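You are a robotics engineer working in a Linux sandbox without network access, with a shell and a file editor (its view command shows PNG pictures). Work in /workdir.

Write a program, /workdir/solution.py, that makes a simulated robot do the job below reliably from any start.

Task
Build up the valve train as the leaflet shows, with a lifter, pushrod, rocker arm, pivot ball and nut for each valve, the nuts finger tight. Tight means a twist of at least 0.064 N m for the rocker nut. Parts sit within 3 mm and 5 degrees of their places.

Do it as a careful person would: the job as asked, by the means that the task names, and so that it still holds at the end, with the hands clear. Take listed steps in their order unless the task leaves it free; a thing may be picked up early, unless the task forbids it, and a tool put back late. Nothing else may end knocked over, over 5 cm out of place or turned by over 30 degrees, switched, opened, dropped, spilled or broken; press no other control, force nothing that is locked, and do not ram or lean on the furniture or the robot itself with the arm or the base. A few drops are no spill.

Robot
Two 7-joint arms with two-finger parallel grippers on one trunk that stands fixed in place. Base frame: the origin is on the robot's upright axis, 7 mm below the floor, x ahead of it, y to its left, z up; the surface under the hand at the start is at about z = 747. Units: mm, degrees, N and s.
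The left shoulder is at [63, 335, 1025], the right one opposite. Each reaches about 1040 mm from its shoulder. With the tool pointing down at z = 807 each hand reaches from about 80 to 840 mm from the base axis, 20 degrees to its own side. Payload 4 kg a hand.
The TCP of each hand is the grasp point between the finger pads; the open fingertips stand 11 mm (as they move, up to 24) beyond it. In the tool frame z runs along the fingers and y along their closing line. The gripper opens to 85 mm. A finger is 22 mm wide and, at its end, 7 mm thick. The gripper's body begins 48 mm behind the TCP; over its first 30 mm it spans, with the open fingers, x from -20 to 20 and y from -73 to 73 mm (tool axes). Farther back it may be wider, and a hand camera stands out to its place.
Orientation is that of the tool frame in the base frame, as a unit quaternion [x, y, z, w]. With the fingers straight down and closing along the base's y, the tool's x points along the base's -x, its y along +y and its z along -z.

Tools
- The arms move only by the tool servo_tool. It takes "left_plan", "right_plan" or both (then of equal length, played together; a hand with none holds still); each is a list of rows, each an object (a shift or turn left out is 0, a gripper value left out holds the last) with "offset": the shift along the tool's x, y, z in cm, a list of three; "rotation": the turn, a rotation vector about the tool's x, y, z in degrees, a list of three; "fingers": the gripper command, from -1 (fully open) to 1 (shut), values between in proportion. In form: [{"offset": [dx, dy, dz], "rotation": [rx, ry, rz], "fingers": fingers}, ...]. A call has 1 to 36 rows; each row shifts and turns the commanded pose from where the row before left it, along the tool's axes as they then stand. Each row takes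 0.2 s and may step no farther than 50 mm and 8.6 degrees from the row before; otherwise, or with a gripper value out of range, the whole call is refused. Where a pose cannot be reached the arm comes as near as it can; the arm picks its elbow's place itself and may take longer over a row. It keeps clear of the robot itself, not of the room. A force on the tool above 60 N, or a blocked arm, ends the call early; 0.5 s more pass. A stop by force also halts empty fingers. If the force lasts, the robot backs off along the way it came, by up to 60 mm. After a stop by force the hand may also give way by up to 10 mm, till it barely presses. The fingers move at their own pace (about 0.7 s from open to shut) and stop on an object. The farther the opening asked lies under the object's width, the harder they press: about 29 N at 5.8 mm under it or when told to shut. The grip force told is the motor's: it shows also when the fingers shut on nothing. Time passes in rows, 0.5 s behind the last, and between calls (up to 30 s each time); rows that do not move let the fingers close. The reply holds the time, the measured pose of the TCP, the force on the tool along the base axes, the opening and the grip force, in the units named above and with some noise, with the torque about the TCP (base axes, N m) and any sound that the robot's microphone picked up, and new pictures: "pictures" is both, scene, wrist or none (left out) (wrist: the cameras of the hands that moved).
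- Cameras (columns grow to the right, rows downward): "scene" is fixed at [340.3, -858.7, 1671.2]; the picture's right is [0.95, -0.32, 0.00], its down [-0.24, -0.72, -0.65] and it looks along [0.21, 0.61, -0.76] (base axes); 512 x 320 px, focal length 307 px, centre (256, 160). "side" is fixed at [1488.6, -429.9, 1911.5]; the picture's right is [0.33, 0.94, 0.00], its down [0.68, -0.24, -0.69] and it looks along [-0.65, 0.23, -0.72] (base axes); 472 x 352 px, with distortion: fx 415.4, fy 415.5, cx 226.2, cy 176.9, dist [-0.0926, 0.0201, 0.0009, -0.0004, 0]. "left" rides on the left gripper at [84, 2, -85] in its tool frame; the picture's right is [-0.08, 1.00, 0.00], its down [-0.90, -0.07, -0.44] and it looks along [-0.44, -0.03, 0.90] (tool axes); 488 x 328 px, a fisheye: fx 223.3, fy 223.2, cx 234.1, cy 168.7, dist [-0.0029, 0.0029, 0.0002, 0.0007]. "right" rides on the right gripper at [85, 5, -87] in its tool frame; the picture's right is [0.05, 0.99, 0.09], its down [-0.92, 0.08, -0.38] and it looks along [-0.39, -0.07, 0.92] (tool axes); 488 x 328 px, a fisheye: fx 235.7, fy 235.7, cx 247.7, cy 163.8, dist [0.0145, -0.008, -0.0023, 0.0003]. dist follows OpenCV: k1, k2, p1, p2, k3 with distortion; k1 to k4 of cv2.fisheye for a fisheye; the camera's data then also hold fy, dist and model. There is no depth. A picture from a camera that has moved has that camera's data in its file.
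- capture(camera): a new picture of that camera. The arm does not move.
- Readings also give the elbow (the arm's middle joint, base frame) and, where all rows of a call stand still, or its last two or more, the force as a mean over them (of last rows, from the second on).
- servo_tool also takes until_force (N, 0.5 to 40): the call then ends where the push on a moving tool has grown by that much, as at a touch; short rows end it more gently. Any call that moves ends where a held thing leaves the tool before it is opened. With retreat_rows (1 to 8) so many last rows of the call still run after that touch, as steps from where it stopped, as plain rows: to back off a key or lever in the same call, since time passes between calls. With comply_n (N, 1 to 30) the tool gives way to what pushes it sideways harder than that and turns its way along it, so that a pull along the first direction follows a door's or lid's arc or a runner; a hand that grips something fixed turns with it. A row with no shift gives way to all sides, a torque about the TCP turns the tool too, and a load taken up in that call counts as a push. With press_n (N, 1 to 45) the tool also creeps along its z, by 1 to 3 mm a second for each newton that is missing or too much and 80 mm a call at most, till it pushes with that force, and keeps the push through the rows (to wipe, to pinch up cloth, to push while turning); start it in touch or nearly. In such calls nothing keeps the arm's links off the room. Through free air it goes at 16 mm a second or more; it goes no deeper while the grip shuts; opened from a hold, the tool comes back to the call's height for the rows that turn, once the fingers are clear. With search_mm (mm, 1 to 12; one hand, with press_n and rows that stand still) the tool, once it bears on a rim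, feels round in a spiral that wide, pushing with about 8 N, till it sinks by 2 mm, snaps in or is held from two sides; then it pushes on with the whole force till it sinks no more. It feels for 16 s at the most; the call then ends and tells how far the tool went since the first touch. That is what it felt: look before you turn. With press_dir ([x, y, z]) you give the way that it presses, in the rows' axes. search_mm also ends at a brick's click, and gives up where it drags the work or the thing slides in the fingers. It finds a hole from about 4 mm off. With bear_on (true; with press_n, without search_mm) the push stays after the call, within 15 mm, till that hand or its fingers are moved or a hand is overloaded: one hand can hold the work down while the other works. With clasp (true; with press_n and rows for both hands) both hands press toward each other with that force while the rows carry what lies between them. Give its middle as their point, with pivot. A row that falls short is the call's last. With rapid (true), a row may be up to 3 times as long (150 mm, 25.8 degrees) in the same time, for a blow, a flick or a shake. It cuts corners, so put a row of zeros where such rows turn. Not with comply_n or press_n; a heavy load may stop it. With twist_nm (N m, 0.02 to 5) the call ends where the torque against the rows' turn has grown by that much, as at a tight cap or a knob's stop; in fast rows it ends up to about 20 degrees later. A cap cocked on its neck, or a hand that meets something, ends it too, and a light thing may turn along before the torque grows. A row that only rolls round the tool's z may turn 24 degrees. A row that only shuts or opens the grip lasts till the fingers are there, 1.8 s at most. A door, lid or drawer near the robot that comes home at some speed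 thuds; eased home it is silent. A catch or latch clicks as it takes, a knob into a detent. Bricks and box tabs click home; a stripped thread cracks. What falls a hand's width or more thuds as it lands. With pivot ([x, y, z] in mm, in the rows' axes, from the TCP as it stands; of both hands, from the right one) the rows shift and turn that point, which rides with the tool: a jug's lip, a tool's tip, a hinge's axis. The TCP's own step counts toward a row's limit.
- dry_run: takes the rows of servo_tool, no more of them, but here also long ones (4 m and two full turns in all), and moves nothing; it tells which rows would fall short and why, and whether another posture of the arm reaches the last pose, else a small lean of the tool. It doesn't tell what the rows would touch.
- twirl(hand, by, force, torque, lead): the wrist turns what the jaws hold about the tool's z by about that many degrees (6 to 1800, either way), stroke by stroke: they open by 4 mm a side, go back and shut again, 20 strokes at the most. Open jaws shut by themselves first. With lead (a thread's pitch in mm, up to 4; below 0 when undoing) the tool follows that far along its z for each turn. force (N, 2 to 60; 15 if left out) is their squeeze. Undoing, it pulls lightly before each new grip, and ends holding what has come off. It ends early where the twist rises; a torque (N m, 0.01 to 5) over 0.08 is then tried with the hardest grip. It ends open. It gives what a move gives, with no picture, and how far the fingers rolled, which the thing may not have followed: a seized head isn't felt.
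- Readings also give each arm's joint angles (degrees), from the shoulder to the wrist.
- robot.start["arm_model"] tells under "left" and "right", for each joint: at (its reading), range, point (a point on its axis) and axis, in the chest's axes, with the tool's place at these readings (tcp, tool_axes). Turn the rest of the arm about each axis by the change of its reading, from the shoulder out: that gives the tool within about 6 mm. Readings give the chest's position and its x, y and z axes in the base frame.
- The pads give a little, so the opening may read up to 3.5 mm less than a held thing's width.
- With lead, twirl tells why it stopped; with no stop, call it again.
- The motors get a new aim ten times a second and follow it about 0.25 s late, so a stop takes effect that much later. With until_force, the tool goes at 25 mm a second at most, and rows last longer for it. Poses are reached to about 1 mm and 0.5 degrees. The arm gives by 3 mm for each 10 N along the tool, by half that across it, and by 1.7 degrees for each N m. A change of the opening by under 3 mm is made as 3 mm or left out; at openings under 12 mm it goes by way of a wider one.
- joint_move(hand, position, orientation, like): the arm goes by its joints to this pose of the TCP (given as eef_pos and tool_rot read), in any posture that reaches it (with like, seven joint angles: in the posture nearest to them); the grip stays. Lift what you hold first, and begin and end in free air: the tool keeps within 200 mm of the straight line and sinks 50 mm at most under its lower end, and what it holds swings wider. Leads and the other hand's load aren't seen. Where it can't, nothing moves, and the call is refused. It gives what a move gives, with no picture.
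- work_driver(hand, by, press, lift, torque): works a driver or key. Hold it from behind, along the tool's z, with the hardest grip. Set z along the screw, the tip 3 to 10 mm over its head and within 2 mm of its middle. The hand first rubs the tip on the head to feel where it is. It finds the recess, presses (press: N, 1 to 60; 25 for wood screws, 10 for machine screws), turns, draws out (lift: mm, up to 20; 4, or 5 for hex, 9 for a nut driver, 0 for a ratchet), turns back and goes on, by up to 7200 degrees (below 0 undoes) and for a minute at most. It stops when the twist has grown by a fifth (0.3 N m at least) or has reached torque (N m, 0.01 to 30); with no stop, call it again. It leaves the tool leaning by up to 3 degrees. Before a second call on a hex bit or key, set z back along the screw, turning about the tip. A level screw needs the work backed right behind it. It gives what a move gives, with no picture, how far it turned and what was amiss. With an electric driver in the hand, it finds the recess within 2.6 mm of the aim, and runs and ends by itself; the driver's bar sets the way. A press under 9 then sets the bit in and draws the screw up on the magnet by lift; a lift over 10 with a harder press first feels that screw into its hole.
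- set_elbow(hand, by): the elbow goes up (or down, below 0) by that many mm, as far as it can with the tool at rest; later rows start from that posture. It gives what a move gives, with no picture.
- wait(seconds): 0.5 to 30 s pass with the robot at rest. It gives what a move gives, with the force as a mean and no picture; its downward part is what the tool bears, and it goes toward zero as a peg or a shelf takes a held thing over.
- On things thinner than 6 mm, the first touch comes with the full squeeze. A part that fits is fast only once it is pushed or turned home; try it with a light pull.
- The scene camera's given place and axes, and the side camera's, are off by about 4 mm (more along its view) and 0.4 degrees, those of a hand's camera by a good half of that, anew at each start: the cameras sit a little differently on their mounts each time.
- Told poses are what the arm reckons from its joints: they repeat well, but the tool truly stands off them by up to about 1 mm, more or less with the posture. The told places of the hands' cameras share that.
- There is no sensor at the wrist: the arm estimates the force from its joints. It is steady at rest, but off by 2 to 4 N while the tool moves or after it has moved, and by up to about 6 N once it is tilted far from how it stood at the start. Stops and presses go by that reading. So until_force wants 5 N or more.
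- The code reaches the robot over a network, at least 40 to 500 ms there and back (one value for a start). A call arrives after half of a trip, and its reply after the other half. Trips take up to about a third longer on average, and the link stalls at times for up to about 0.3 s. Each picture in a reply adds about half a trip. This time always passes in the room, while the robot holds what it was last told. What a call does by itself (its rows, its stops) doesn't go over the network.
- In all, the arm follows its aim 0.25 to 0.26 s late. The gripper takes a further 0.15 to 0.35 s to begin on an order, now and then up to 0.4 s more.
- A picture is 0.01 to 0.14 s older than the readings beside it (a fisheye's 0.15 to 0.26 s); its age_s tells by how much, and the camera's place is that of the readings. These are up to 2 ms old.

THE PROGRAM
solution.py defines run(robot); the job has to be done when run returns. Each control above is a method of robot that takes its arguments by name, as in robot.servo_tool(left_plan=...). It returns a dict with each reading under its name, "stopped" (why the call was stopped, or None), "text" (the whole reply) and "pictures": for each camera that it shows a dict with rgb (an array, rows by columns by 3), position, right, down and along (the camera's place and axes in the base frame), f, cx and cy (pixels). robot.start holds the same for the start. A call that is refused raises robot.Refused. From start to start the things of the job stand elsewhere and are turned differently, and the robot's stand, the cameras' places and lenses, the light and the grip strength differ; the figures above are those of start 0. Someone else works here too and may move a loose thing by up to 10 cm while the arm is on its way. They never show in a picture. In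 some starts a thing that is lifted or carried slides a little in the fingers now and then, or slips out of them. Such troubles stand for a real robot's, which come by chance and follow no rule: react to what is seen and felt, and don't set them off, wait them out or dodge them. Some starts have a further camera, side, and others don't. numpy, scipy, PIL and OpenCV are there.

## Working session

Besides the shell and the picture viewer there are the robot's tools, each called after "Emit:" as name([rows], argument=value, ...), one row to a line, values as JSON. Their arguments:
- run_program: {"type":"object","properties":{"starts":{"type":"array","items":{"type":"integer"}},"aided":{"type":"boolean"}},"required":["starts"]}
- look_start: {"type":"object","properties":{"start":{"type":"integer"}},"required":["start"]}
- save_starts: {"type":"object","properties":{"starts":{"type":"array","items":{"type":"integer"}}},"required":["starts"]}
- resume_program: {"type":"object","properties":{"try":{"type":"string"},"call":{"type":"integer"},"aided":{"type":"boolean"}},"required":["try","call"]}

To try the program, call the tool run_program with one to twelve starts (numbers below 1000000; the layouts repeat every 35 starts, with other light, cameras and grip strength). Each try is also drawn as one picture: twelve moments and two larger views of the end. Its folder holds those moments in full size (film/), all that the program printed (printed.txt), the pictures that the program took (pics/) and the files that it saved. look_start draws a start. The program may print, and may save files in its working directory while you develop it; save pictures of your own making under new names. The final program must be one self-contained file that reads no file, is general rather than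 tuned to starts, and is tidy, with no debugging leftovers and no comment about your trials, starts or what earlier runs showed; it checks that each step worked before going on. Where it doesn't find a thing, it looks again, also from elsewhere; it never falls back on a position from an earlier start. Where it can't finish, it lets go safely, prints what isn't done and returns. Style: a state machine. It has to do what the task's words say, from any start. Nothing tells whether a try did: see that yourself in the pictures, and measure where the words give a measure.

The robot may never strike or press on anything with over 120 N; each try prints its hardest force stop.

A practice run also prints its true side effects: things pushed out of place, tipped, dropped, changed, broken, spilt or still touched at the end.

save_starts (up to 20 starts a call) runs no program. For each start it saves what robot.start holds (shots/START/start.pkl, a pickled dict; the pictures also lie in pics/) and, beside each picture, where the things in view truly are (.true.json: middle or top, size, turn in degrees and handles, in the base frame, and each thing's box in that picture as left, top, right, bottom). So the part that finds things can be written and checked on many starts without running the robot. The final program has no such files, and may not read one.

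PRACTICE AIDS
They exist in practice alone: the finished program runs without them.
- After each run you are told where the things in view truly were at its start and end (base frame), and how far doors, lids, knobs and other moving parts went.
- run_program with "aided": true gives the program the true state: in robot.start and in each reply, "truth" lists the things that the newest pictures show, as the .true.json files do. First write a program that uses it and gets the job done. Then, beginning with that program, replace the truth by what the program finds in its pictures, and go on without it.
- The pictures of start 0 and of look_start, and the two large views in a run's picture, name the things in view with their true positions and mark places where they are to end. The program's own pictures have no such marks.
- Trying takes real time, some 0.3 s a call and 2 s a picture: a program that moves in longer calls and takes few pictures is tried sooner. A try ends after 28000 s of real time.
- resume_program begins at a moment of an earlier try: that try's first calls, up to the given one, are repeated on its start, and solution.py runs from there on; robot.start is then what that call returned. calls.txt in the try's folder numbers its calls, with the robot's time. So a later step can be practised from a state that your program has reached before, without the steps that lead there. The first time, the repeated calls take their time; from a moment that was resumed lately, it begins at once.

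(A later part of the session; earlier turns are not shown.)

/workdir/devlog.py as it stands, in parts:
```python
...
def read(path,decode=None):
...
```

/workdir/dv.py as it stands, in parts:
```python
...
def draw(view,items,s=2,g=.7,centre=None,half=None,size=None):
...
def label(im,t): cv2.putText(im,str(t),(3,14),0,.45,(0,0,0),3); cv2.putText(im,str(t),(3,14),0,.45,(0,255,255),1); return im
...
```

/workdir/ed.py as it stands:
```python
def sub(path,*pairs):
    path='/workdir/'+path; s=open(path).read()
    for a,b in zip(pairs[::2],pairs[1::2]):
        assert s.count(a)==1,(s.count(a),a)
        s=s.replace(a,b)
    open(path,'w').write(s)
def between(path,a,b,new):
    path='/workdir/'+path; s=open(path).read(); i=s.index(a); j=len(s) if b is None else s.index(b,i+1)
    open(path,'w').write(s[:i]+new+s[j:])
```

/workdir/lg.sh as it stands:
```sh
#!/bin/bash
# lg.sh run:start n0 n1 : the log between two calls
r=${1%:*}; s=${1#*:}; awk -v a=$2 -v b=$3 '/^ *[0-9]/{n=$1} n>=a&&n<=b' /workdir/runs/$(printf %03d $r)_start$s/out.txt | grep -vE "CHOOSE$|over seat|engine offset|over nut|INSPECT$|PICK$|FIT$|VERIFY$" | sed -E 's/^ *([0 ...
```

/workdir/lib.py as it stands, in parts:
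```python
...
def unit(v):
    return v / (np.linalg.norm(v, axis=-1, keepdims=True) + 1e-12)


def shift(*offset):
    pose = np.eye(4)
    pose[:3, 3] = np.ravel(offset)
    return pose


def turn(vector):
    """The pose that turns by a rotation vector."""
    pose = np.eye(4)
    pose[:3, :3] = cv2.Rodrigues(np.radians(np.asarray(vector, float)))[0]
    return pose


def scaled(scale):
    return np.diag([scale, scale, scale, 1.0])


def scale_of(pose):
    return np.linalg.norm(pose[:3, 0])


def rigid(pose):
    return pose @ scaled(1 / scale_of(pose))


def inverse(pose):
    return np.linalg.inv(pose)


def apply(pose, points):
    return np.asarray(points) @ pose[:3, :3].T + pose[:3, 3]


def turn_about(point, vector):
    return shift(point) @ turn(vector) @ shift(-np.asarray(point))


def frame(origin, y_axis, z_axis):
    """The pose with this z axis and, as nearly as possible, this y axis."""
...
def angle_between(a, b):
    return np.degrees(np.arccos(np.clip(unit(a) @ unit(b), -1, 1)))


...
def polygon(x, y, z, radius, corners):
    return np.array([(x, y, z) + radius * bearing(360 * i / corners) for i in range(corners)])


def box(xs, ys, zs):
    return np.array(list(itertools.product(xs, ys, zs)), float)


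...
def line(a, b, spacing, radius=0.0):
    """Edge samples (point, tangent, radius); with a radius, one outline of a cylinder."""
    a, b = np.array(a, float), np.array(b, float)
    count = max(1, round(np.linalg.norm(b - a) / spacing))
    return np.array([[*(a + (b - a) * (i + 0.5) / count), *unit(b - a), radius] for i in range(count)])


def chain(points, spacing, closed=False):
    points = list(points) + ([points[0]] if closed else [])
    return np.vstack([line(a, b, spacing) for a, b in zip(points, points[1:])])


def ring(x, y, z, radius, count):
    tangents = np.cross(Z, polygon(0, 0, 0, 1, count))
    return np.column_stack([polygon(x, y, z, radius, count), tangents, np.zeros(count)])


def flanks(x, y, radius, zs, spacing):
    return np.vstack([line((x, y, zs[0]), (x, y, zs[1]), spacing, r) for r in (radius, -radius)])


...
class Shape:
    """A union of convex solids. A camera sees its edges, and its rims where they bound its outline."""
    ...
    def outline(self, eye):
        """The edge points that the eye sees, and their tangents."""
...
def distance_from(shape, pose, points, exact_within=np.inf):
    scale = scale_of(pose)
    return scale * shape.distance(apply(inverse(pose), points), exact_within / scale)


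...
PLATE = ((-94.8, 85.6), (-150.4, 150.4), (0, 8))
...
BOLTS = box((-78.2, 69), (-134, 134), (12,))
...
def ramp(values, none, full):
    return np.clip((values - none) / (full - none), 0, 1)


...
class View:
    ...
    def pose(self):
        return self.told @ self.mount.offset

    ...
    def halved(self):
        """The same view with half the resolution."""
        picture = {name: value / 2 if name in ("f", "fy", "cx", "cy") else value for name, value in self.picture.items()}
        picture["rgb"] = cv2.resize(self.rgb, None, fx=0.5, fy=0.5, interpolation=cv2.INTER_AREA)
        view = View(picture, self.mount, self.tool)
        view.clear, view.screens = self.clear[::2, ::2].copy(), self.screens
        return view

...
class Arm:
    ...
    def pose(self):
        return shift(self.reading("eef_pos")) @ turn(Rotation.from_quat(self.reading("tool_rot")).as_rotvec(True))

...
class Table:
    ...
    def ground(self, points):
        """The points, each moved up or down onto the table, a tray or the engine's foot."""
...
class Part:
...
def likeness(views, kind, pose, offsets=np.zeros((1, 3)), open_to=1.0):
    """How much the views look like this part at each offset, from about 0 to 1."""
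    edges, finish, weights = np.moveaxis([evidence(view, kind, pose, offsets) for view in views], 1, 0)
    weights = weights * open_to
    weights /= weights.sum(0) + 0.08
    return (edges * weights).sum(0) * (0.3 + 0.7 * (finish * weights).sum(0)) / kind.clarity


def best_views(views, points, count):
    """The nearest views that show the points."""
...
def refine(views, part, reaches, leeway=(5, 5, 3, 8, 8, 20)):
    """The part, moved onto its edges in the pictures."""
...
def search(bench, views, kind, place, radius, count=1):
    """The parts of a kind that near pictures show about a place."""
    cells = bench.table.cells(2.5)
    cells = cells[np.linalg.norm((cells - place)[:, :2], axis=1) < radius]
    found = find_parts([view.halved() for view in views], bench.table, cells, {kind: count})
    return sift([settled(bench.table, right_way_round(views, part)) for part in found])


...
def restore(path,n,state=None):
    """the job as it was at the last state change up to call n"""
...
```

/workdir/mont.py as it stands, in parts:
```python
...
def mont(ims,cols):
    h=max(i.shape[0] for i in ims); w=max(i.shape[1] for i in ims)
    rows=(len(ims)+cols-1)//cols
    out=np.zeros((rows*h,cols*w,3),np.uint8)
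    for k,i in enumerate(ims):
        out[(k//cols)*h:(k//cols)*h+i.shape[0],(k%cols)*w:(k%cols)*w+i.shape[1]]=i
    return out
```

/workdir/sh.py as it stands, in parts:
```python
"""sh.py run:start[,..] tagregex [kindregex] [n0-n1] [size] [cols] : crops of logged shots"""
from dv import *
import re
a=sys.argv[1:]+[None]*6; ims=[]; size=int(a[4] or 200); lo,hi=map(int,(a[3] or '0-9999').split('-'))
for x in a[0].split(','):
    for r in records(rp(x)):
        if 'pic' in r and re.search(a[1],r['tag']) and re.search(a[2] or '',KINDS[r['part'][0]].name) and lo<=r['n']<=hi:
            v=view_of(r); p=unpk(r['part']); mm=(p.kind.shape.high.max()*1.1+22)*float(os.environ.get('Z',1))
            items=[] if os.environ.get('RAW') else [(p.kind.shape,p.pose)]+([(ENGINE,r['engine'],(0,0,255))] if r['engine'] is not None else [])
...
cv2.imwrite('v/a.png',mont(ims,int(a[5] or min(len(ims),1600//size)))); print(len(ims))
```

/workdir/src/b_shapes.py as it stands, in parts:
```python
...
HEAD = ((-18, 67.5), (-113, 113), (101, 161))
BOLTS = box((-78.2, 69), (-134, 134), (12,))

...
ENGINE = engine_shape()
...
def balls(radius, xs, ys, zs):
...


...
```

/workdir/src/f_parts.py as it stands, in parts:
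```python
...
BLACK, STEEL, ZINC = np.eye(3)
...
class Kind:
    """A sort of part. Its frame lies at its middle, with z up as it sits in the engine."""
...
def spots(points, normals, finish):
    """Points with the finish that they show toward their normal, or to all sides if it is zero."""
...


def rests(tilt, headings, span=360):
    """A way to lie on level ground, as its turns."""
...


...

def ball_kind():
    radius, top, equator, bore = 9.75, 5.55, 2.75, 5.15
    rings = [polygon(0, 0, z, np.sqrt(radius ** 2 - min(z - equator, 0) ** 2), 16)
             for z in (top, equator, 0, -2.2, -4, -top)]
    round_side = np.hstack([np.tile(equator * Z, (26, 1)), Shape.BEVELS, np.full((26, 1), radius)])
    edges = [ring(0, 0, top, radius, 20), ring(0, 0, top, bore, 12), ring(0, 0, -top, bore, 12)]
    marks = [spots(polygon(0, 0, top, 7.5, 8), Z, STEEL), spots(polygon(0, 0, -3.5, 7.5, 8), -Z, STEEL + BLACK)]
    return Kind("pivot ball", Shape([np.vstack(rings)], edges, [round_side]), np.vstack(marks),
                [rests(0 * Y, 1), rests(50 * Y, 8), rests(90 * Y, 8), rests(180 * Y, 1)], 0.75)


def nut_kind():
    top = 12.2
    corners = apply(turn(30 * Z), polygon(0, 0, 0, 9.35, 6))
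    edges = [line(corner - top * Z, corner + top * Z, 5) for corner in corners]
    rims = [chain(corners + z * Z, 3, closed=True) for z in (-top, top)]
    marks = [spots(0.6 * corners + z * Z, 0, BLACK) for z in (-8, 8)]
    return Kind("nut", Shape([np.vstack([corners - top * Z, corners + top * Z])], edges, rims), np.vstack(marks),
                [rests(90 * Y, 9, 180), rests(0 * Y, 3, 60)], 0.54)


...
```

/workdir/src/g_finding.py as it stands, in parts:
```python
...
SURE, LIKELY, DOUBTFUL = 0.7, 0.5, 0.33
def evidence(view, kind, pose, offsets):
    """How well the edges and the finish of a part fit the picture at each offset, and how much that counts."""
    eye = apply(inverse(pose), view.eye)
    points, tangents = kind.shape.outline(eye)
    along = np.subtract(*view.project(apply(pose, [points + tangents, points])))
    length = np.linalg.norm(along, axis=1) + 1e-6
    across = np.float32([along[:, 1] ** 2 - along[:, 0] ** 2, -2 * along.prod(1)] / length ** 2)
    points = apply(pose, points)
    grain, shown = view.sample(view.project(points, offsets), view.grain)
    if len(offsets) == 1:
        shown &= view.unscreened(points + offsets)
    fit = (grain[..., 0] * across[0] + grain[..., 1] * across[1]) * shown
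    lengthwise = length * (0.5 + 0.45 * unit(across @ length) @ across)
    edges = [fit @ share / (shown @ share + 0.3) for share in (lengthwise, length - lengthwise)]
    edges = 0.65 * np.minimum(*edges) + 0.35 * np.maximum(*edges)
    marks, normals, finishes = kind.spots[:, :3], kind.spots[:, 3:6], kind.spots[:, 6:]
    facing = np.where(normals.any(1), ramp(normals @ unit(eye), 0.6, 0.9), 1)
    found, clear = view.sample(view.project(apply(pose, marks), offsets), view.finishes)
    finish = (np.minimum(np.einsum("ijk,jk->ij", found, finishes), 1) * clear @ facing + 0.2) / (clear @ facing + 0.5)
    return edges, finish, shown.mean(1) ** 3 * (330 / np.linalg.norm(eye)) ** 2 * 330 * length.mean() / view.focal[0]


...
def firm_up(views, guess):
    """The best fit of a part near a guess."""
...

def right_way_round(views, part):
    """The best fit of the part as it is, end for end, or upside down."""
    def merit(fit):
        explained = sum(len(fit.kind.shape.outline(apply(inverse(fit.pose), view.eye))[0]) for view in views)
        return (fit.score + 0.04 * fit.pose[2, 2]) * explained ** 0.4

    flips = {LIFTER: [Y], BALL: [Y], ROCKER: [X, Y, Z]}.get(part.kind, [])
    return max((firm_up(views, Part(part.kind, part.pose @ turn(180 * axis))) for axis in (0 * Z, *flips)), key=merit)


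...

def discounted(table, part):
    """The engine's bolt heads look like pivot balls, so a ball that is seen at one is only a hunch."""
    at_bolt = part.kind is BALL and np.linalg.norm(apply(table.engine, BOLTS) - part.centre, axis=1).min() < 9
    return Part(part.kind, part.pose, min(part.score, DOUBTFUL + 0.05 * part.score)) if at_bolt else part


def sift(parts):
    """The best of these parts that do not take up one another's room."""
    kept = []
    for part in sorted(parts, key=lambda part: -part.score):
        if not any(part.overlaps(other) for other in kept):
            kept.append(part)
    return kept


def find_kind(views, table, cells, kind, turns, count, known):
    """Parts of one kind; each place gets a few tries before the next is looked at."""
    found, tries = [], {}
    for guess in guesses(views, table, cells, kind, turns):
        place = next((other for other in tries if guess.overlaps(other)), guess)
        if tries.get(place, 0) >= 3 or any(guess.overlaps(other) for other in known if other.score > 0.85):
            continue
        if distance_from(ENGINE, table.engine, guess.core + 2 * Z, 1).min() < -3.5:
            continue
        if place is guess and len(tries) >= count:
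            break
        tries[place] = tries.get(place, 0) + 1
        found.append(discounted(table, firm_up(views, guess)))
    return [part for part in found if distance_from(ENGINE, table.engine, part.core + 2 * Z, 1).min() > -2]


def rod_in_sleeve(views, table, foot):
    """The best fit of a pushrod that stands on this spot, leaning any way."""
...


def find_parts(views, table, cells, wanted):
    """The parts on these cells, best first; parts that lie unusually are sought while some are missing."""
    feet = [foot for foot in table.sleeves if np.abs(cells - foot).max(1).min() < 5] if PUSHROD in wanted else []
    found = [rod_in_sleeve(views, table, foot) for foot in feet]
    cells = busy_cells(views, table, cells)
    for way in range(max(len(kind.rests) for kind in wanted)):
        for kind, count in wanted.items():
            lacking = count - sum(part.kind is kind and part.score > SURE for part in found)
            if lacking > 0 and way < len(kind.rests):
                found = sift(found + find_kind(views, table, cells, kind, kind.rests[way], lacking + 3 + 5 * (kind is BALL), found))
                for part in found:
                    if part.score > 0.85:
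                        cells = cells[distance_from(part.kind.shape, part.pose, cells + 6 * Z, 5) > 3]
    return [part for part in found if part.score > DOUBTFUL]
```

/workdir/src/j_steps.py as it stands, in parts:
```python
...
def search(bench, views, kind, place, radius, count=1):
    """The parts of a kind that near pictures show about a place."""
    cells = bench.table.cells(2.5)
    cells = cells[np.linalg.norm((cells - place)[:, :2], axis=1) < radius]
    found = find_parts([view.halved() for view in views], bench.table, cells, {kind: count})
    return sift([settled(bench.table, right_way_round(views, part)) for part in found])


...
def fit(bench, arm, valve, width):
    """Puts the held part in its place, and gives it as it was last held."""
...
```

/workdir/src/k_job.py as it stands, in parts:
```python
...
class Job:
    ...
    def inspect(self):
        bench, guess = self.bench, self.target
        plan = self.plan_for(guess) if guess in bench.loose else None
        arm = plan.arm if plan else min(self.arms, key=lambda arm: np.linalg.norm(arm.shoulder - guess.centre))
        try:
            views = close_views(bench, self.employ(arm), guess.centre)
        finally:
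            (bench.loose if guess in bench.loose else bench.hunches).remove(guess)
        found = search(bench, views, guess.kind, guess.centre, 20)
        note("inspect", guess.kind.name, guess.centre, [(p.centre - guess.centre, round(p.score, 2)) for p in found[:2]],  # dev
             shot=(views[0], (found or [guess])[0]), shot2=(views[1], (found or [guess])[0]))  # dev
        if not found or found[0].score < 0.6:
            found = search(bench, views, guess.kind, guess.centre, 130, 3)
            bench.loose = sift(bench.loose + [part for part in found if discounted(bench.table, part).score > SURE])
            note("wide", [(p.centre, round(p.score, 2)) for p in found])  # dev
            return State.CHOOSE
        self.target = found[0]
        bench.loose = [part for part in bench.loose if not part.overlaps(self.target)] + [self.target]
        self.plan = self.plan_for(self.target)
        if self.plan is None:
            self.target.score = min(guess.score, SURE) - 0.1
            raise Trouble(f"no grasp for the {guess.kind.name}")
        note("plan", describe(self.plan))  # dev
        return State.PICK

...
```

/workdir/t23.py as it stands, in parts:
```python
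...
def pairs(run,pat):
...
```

View /workdir/v/a.png

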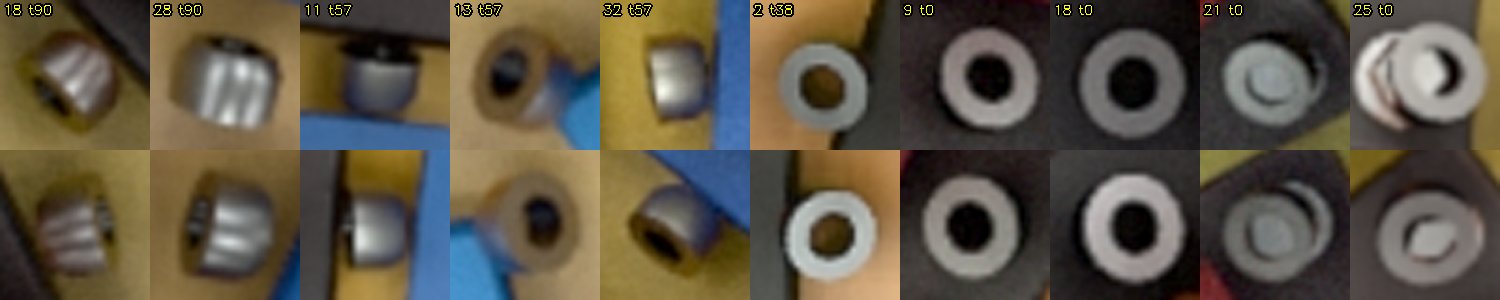

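```bash
cd /workdir && cp -r src src_bak1 && python - <<'EOF'
from ed import *
between('src/f_parts.py','def ball_kind','def nut_kind','''def ball_kind():
    top, bore = 5.55, 5.15
    profile = [(9.75, top), (9.75, 1), (9.6, -0.6), (9.15, -2.3), (8.35, -3.9), (7, -top)]
    edges = [ring(0, 0, top, 9.75, 20), ring(0, 0, top, bore, 12), ring(0, 0, -top, bore, 12), flanks(0, 0, 9.75, (1, top), 2)]
    rims = [chain([radius * out + z * Z for radius, z in profile[1:]], 3) for out in polygon(0, 0, 0, 1, 16)]
    shape = Shape([np.vstack([polygon(0, 0, z, radius, 16) for radius, z in profile])], edges, [ring(0, 0, -top, 7, 16), *rims])
    around = polygon(0, 0, 0, 1, 8)
    marks = [spots(7.5 * around + top * Z, Z, STEEL), spots(7 * around - 5 * Z, -Z, STEEL),
             spots(9.75 * around + 2.5 * Z, around, STEEL), spots(9.3 * around - 1.5 * Z, unit(around - 0.4 * Z), STEEL),
             spots(top * Z - 2 * around, 0.75 * unit(around + Z), BLACK)]
    return Kind("pivot ball", shape, np.vstack(marks),
                [rests(0 * Y, 1), rests(55 * Y, 12), rests(90 * Y, 16), rests(180 * Y, 1)], 0.72)


''')
sub('src/g_finding.py','''    facing = np.where(normals.any(1), ramp(normals @ unit(eye), 0.6, 0.9), 1)
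''','''    squareness = normals @ unit(eye)
    skyward = (2 * squareness[:, None] * normals - unit(eye)) @ unit(pose[2, :3])
    facing = np.where(normals.any(1), ramp(squareness, 0.6, 0.9), 1) * np.where(finishes @ STEEL, ramp(skyward, 0.1, 0.5), 1)
''')
EOF
cat > t25.py <<'EOF'
from t23 import *
cv2.setNumThreads(1)
ims=[]; cache={}
for p,n,V,part in sorted(pairs(19,'ball'),key=lambda c:-c[3].score):
    if p not in cache: cache[p]=restore(p,n)[0].bench
    b=cache[p]
    for v in V: v.screens=b.table.screens
    t=time.time(); F=search(b,V,BALL,part.centre,20)
    print(p.split('start')[1],'t%d'%part.score,' | '.join('%.2f %s t%d'%(f.score,(f.centre-part.centre).round(1),angle_between(f.pose[:3,2],Z)) for f in F[:2]),'%.1fs'%(time.time()-t))
EOF
python t25.py
```

```text
18 t90 0.72 [-0.4  0.1  0. ] t89 0.2s
28 t90 0.92 [-0.1 -0.1  0.3] t89 0.2s
11 t57 0.66 [-0.1 -1.   0.4] t65 0.4s
13 t57 0.67 [0.3 0.9 0.7] t59 0.2s
32 t57 0.69 [-0.1 -0.4  0.1] t60 0.3s
2 t38 1.08 [-0.6 -1.9 -1.4] t14 0.1s
9 t0 1.19 [ 1.5 -0.6 -0.5] t0 0.1s
18 t0 1.19 [-0.8  0.   0. ] t0 0.1s
21 t0 0.79 [-1.1  0.4  6.8] t89 0.3s
25 t0 0.68 [-2.8 -1.7  8.1] t90 0.4s
32 t0 1.10 [-0.6 -0.4 -0.5] t0 0.1s
2 t-1  0.2s
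2 t-1 0.60 [-2.1 -0.1  5.4] t89 0.3s
9 t-1 0.94 [-0.3 -0.2  1.6] t0 | 0.33 [11.8  8.6  5.9] t89 0.4s
9 t-1 0.34 [-1.5 -2.9  5.9] t89 0.3s
11 t-1 0.89 [-0.5  0.1  1.6] t0 0.3s
11 t-1 0.29 [-0.8  4.6  6. ] t89 0.3s
13 t-1 0.77 [-0.7 -0.5  1.6] t0 | 0.34 [ 9.5 12.1  6. ] t89 0.3s
13 t-1 0.87 [0.  0.7 1.6] t0 0.3s
18 t-1 0.93 [-0.1 -0.1  1.6] t0 0.3s
18 t-1 0.66 [-2.5 -3.1  6. ] t89 0.3s
21 t-1 0.60 [0.1 2.4 5.8] t89 0.3s
21 t-1 0.63 [-1.3 -0.6  5.8] t89 0.4s
25 t-1 0.65 [-1.1 -1.9  5.6] t89 | 0.32 [  6.6 -12.6   5.6] t89 0.5s
25 t-1 0.56 [-0.2 -5.7  5.6] t90 0.4s
28 t-1 0.61 [-0.3  0.   1.7] t0 0.3s
28 t-1 0.75 [-1.6 -0.5  6.2] t89 0.3s
30 t-1 0.84 [0.1 0.3 1.5] t0 | 0.30 [ 9.6 11.7  5.6] t89 0.3s
30 t-1 0.53 [-1.7 -0.   5.6] t89 0.3s
32 t-1 0.74 [-0.1 -0.5  1.6] t0 0.3s
32 t-1 0.83 [-0.1  0.5  1.6] t0 0.3s
```

```bash
cd /workdir && cat > t26.py <<'EOF'
from t23 import *
cv2.setNumThreads(1)
def ball_on_bolt(views, table, bolt):
    pose = table.engine @ shift(*bolt[:2], PLATE[2][1] + BALL.shape.high[2])
    offsets = box(range(-16, 17), range(-16, 17), (0,))
    views = best_views(views, Part(BALL,pose).core, 4)
    scores = likeness(views, BALL, pose, offsets)
    return refine(views, Part(BALL, shift(offsets[scores.argmax()]) @ pose), (1.5,), (1,1,.01,.01,.01,.01))
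ims=[]; cache={}
for p,n,V,part in sorted(pairs(19,'ball'),key=lambda c:-c[3].score):
    if p not in cache: cache[p]=restore(p,n)[0].bench
    b=cache[p]
    for v in V: v.screens=b.table.screens
    d=np.linalg.norm(apply(b.engine,BOLTS)-part.centre,axis=1)
    if d.min()>25: continue
    f=ball_on_bolt(V,b.table,BOLTS[d.argmin()]); h=ball_on_bolt([v.halved() for v in V],b.table,BOLTS[d.argmin()])
    print(p.split('start')[1],'t%d'%part.score,'%.2f %.2f %s'%(f.score,h.score,(f.centre-part.centre).round(1)),end='; ')
EOF
python t26.py
```

```text
21 t0 0.79 0.74 [ 0.4 -0.7 -0.8]; 25 t0 0.85 0.74 [ 0.3 -0.5 -0.5]; 2 t-1 0.13 0.14 [-1.9  2.2  1.4]; 2 t-1 0.56 0.62 [-2.1 -3.2  1.4]; 9 t-1 0.68 0.85 [3.  2.2 1.6]; 9 t-1 0.30 0.41 [-1.9 -4.1  1.6]; 11 t-1 0.58 0.72 [0.3 0.1 1.6]; 11 t-1 0.17 0.18 [-15.9  -5.9   1.6]; 13 t-1 0.56 0.77 [-1.1  2.5  1.6]; 13 t-1 0.58 0.67 [-2.  -3.3  1.6]; 18 t-1 0.61 0.81 [-2.1  1.   1.6]; 18 t-1 0.42 0.49 [-1.7 -4.   1.6]; 21 t-1 0.48 0.54 [-2.1  3.2  1.6]; 21 t-1 0.49 0.54 [-1.6 -3.4  1.6]; 25 t-1 0.71 0.90 [2.3 2.1 1.5]; 25 t-1 0.82 0.69 [-0.4 -4.7  1.5]; 28 t-1 0.51 0.53 [-0.2  1.9  1.7]; 28 t-1 0.56 0.62 [-2.1 -4.1  1.7]; 30 t-1 0.62 0.70 [2.2 2.8 1.5]; 30 t-1 0.48 0.55 [-1.7 -3.3  1.5]; 32 t-1 0.50 0.58 [2.  3.  1.6]; 32 t-1 0.47 0.62 [-1.6 -3.2  1.6]; 
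```

```bash
cd /workdir && python - <<'EOF'
from ed import *
between('t26.py','    offsets = box','ims=[]','''    views = best_views(views, Part(BALL,pose).core, 4)
    S=[likeness(views, BALL, pose, box(range(-16, 17), range(-16, 17), (z,))).max() for z in (0,-2,-4,-6,-7,-8,-9,-10)]
    return np.array(S)
''')
between('t26.py',"    print(p.split",None,"    print(p.split('start')[1],'t%d'%part.score,f)\n")
EOF
python t26.py
```

```text
21 t0 [0.79 0.76 0.66 0.61 0.58 0.54 0.51 0.46]
25 t0 [0.85 0.7  0.67 0.65 0.65 0.61 0.57 0.53]
2 t-1 [0.13 0.15 0.15 0.17 0.18 0.19 0.18 0.18]
2 t-1 [0.56 0.59 0.67 0.78 0.84 0.85 0.85 0.83]
9 t-1 [0.67 0.71 0.81 0.9  0.93 0.93 0.91 0.9 ]
9 t-1 [0.3  0.35 0.38 0.42 0.44 0.48 0.5  0.5 ]
11 t-1 [0.56 0.64 0.8  0.87 0.88 0.87 0.84 0.8 ]
11 t-1 [0.17 0.17 0.16 0.2  0.24 0.26 0.28 0.3 ]
13 t-1 [0.6  0.67 0.74 0.77 0.77 0.75 0.74 0.73]
13 t-1 [0.6  0.65 0.72 0.8  0.83 0.84 0.89 0.89]
18 t-1 [0.61 0.71 0.77 0.87 0.91 0.93 0.93 0.92]
18 t-1 [0.42 0.54 0.56 0.56 0.57 0.61 0.67 0.7 ]
21 t-1 [0.48 0.55 0.63 0.72 0.74 0.75 0.75 0.71]
21 t-1 [0.5  0.57 0.61 0.72 0.74 0.72 0.74 0.74]
25 t-1 [0.72 0.83 0.91 0.92 0.91 0.91 0.91 0.9 ]
25 t-1 [0.8  0.66 0.61 0.6  0.55 0.56 0.56 0.54]
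28 t-1 [0.51 0.58 0.58 0.55 0.57 0.61 0.62 0.64]
28 t-1 [0.56 0.58 0.65 0.8  0.82 0.84 0.85 0.83]
30 t-1 [0.6  0.64 0.73 0.84 0.87 0.88 0.91 0.9 ]
30 t-1 [0.47 0.52 0.57 0.67 0.71 0.74 0.75 0.74]
32 t-1 [0.5  0.53 0.58 0.68 0.72 0.76 0.75 0.76]
32 t-1 [0.47 0.56 0.63 0.72 0.76 0.8  0.85 0.88]
```

```bash
cd /workdir && python - <<'EOF'
from ed import *
between('src/g_finding.py','def discounted','def sift','''def out_of_place(table, part, depth):
    """Whether the part would lie inside the engine, or is one of the bolt heads, which look like pivot balls."""
    at_bolt = np.linalg.norm((apply(table.engine, BOLTS) - part.centre)[:, :2], axis=1).min() < 10
    return (at_bolt and part.kind is BALL) or distance_from(ENGINE, table.engine, part.core + 2 * Z, 1).min() < -depth


''')
sub('src/g_finding.py','''        if distance_from(ENGINE, table.engine, guess.core + 2 * Z, 1).min() < -3.5:
''','''        if out_of_place(table, guess, 3.5):
''','''        found.append(discounted(table, firm_up(views, guess)))
    return [part for part in found if distance_from(ENGINE, table.engine, part.core + 2 * Z, 1).min() > -2]
''','''        found.append(firm_up(views, guess))
    return [part for part in found if not out_of_place(table, part, 2)]
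''','''def find_parts(''','''def ball_at_bolt(views, table, bolt):
    """The best fit of a pivot ball at this bolt; only a hunch unless it shows higher than the bolt's washer."""
    ball = Part(BALL, table.engine @ shift(bolt + BALL.shape.high * Z))
    views, offsets = best_views(views, ball.core, 6) or views, box(range(-12, 13), range(-12, 13), (0,))
    raised, flush = (likeness(views, BALL, ball.pose, offsets - depth * Z) for depth in (0, 8))
    lead = raised.max() - flush.max()
    return Part(BALL, shift(offsets[raised.argmax()]) @ ball.pose, raised.max() if lead > 0.05 else DOUBTFUL + 0.05 * (1 + lead))


def find_parts(''','''    feet = [foot for foot in table.sleeves if np.abs(cells - foot).max(1).min() < 5] if PUSHROD in wanted else []
    found = [rod_in_sleeve(views, table, foot) for foot in feet]
''','''    def sought(kind, point):
        return kind in wanted and np.any(np.abs(cells - point).max(1) < 5)

    found = [rod_in_sleeve(views, table, foot) for foot in table.sleeves if sought(PUSHROD, foot)]
    found += [ball_at_bolt(views, table, bolt) for bolt in BOLTS if sought(BALL, apply(table.engine, bolt))]
''')
sub('src/b_shapes.py','BOLTS = box((-78.2, 69), (-134, 134), (12,))','BOLTS = box((-78.2, 69), (-134, 134), (8,))')
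EOF
./lg.sh 18:23 0 9999 | grep -n "nut" | head -20; python sh.py 18:23 inspect nut 0-9999 200 8
```

```text
4:54 found [('nut', 0.6), ('lif', 0.34)] 21
136:499 inspect nut [ 516.7 -657.7 738.8] [(([-0.6, 0.3, -0. ]), 1.27)]
151:536 nut top True -0.2
152:543 inspect nut [ 466.6 -643.7 738.8] [(([0.3, 0.8, 0. ]), 1.3)]
167:579 nut top True -0.4
168:589 inspect nut [ 498.6 -125.9 740.9] [(([ 0.1, -0.3, 1. ]), 0.83)]
179:VERIFY: the nut is not in its place
181:628 inspect nut [ 590.7 -248.9 738.7] []
183:635 inspect nut [ 622.6 -608. 748.3] [(([0.2, 0.9, 0. ]), 1.16)]
197:670 nut top True -0.5
199:737 found [('nut', 0.34)] 1
200:744 inspect nut [671.5 -97.1 746.4] [(([-1.8, 2.3, -0. ]), 0.39)]
203:814 found [('nut', 0.38), ('nut', 0.37)] 2
204:822 inspect nut [ 857.3 -762.3 742.7] [(([2.5, 5. , 0.2]), 0.37)]
206:829 inspect nut [ 673.5 -123.4 745.6] [(([1.2, 7.2, 4.7]), 0.54)]
209:Not done: 1 x nut
16
```

View /workdir/v/a.png

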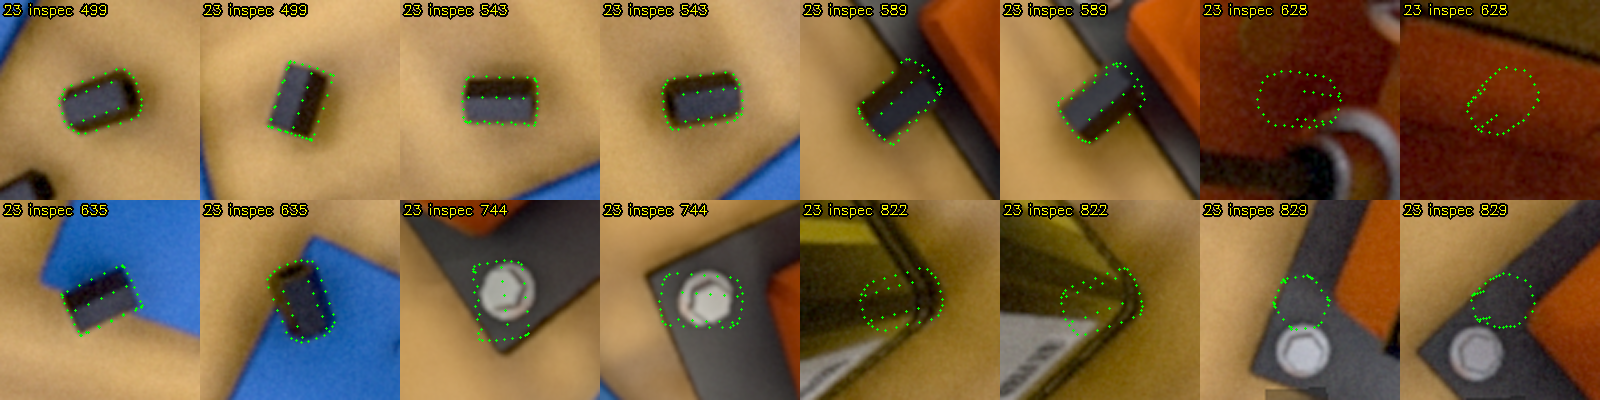

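```bash
cd /workdir && python - <<'EOF'
from ed import *
between('src/g_finding.py','def right_way_round','def out_of_place','''def sunk(table, part):
    """How deep the part lies in the ground; negative if it floats."""
    skin = apply(part.pose, np.vstack([part.kind.shape.corners, part.kind.shape.edges[:, :3]]))
    return (table.ground(skin + 1.5 * unit(part.centre - skin)) - skin)[:, 2].max()


def polished(views, table, part):
    """The best fit of the part as it is, end for end, upside down, or propped on something."""
    def merit(fit):
        explained = sum(len(fit.kind.shape.outline(apply(inverse(fit.pose), view.eye))[0]) for view in views)
        return (fit.score + 0.04 * bool(flips) * fit.pose[2, 2] - 0.03 * max(sunk(table, fit) - 2, 0)) * explained ** 0.4

    def propped(tilt):
        tilted = Part(part.kind, turn_about(part.centre, tilt) @ part.pose)
        return firm_up(views, Part(part.kind, shift(max(sunk(table, tilted), 0) * Z) @ tilted.pose))

    flips = {LIFTER: [Y], BALL: [Y], ROCKER: [X, Y, Z]}.get(part.kind, [])
    part = max((firm_up(views, Part(part.kind, part.pose @ turn(180 * axis))) for axis in (0 * Z, *flips)), key=merit)
    for _ in range(2):
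        other = max(map(propped, polygon(0, 0, 0, 70 / part.kind.shape.high.max() ** 0.5, 8)), key=merit)
        if merit(other) < 1.04 * merit(part):
            break
        part = other
    return part


def settled(table, part):
    """The part, set square on the ground if it is seen to lie nearly so."""
    pose = part.pose
    if part.kind in (LIFTER, PUSHROD, BALL):
        pose = frame(part.centre, np.cross(Z, pose[:3, 2] + 1e-6 * X), pose[:3, 2]) @ scaled(scale_of(pose))
    ups = np.vstack([Z, -Z, polygon(0, 0, 0, 1, 6 if part.kind is NUT else 4)]) @ rigid(pose)[:3, :3].T
    up = ups[ups[:, 2].argmax()]
    if angle_between(up, Z) < 120 / part.kind.shape.high.max() - 1.5:
        pose = turn_about(part.centre, angle_between(up, Z) * unit(np.cross(up, Z))) @ pose
    depth = sunk(table, Part(part.kind, pose))
    return Part(part.kind, shift(depth * (depth > -3) * Z) @ pose, part.score - 0.05 * max(depth - 3, 0))


''')
sub('src/j_steps.py','right_way_round(views, part)','polished(views, bench.table, part)')
sub('src/f_parts.py','''    edges = [line(corner - top * Z, corner + top * Z, 5) for corner in corners]
''','''    edges = [line(corner - top * Z, corner + top * Z, 5) for corner in corners]
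''')
sub('src/k_job.py','discounted(bench.table, part).score','part.score')
EOF
cat > t27.py <<'EOF'
"""t27.py runs kindregex : search on logged close views against truth"""
from t23 import *
cv2.setNumThreads(1)
def truths(p):
    out=[]
    for n,e in enumerate(devlog.read(p+'/log.pkl',0)): out+=[(n,t) for t in e[2].get('truth',[])]
    return out
cache={}; ims=[]; N=0; T0=time.time()
for run in sys.argv[1].split(','):
  for p,n,V,part in pairs(int(run),sys.argv[2]):
    if p not in cache: cache[p]=restore(p,n)[0].bench,truths(p)
    b,T=cache[p]
    for v in V: v.screens=b.table.screens
    F=search(b,V,part.kind,part.centre,20); N+=1
    c=[t for m,t in T if n-3<=m<=n and part.kind.name in t['name'] and np.linalg.norm(part.centre-t['centre'])<25]
    t=c[-1] if c else None; f=F[0] if F else None
    tilt=f and angle_between(f.pose[:3,2],Z)
    if f and f.kind in(NUT,PUSHROD): tilt=min(tilt,180-tilt)
    tt=t and t.get('tilt',0)
    if t and part.kind in(NUT,PUSHROD): tt=min(tt,180-tt)
    good=f and t and np.linalg.norm(f.centre-t['centre'])<2.5 and abs(tilt-tt)<5 and f.score>.8
    if not good and not(t is None and (f is None or f.score<.45 or f.score>1.05)):
        print(p[-11:],n,part.kind.name[:5],'true',t and 't%d'%tt,'est',f and '%.2f %s t%d'%(f.score,(f.centre-(t['centre'] if t else part.centre)).round(1),tilt))
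        ims.append(label(np.vstack([draw(v,[(f.kind.shape,f.pose)] if f else [],centre=part.centre,half=int(part.kind.shape.high.max()*1.3+12),size=160,g=.7) for v in V]),'%s %d'%(p.split('start')[1],n)))
print(N,'%.1fs each'%((time.time()-T0)/N)); cv2.imwrite('v/a.png',mont(ims,10))
EOF
python t27.py 18,19 .
```

```text
018_start14 237 pushr true t1 est None
018_start14 455 pushr true t90 est 0.70 [ -1.6 -15.5   3.4] t87
018_start14 466 pushr true t90 est 0.63 [ 2.8 -9.6  6.5] t84
018_start15 310 rocke true t0 est 1.15 [1.4 2.3 0.8] t4
018_start18 486 pivot true None est 0.57 [-0.5 -0.4 -0. ] t0
018_start18 504 pivot true None est 0.69 [-0.5  0.1 -0. ] t179
018_start18 520 pivot true None est 0.66 [-0.3  0.2 -0. ] t179
018_start18 539 pivot true None est 0.55 [-1.5  2.1  0. ] t0
018_start18 551 pivot true None est 0.59 [-1.7 -0.7  0. ] t0
018_start18 563 pivot true None est 0.71 [-0.2  0.2  0. ] t179
018_start18 582 pivot true None est 0.56 [-1.3  2.1  0. ] t0
018_start18 594 pivot true None est 0.60 [ 0.1  0.2 -0. ] t0
018_start18 606 pivot true None est 0.57 [-0.1 -0.1  0. ] t0
018_start19 601 pivot true None est 0.85 [-0.1 -0.5  0. ] t179
018_start19 626 pivot true None est 0.55 [-0.1 -0.2  0. ] t0
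018_start19 644 pivot true None est 0.60 [-0.1 -0.   0. ] t0
018_start19 663 pivot true None est 0.58 [-0.1 -0.1  0. ] t0
018_start19 678 pivot true None est 0.66 [-0.1 -0.3  0. ] t0
018_start19 703 pivot true None est 0.74 [-0.  -0.2  0. ] t179
018_start20 424 pivot true t0 est None
018_start22 276 rocke true t0 est 1.19 [-0.1  0.4  0.9] t6
018_start22 353 rocke true t0 est None
018_start23 282 rocke true t0 est 0.98 [0.2 0.2 1.5] t5
018_start23 589 nut true None est 1.01 [-0.3 -0.2  1. ] t65
018_start24 210 pushr true t8 est 0.80 [ 14.3 -18.1   0.6] t3
018_start24 228 pushr true t3 est 0.49 [-5.6 19.8 -0.7] t6
018_start24 234 pushr true t3 est None
018_start24 240 pushr true t3 est 0.59 [-0.8 -0.8  7.6] t4
018_start24 246 pushr true t3 est 0.71 [-4.3 -2.4 -0.4] t1
018_start24 275 pushr true t90 est None
018_start24 283 pushr true t3 est 0.58 [ 5.5 -1.2 -1.2] t10
018_start24 299 pushr true t3 est 0.75 [ 0.3 -0.9 -0.5] t4
018_start24 342 pushr true None est 0.51 [-3.1 -3.8 13.6] t78
018_start24 419 pushr true t3 est 0.70 [ 0.1  0.  -3.5] t2
/019_start2 69 pivot true None est 0.70 [-0.6 -0.2  1.4] t179
/019_start9 69 rocke true t15 est 0.82 [0.1 0.5 1.2] t165
019_start11 63 pivot true None est 0.64 [-0.5  0.2  1.6] t0
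019_start11 98 pivot true t57 est 0.70 [-0.  -1.   0.4] t65
019_start13 74 pivot true None est 0.63 [-0.7 -1.   1.6] t0
019_start13 80 pivot true t57 est 0.67 [0.3 0.9 0.7] t59
019_start18 63 pivot true None est 0.89 [-0.5  0.2  1.6] t179
019_start18 77 pivot true t90 est 0.72 [-0.4  0.1  0. ] t89
019_start18 89 pivot true None est 0.56 [-1.1 -3.3  1.6] t0
019_start21 68 pivot true t0 est 0.87 [ 1.3 -1.8  1.1] t18
019_start21 76 pivot true None est 0.49 [-0.4  0.6  1.6] t0
019_start21 84 pivot true None est 0.50 [-1.4 -1.4  5.2] t61
019_start25 61 pivot true None est 0.58 [ 6.   6.9 15.1] t90
019_start28 68 pivot true None est 0.57 [0.2 0.2 1.7] t0
019_start28 76 pivot true None est 0.55 [-0.5 -0.5  1.7] t0
019_start30 69 pivot true None est 0.64 [-0.  -0.1  1.5] t179
019_start32 62 pivot true None est 0.47 [-0.3 -0.6  1.6] t0
019_start32 81 pivot true None est 0.55 [-0.7 -2.   1.6] t0
019_start32 95 pivot true t57 est 0.74 [-0.1 -0.2  0.1] t58
217 0.3s each
```

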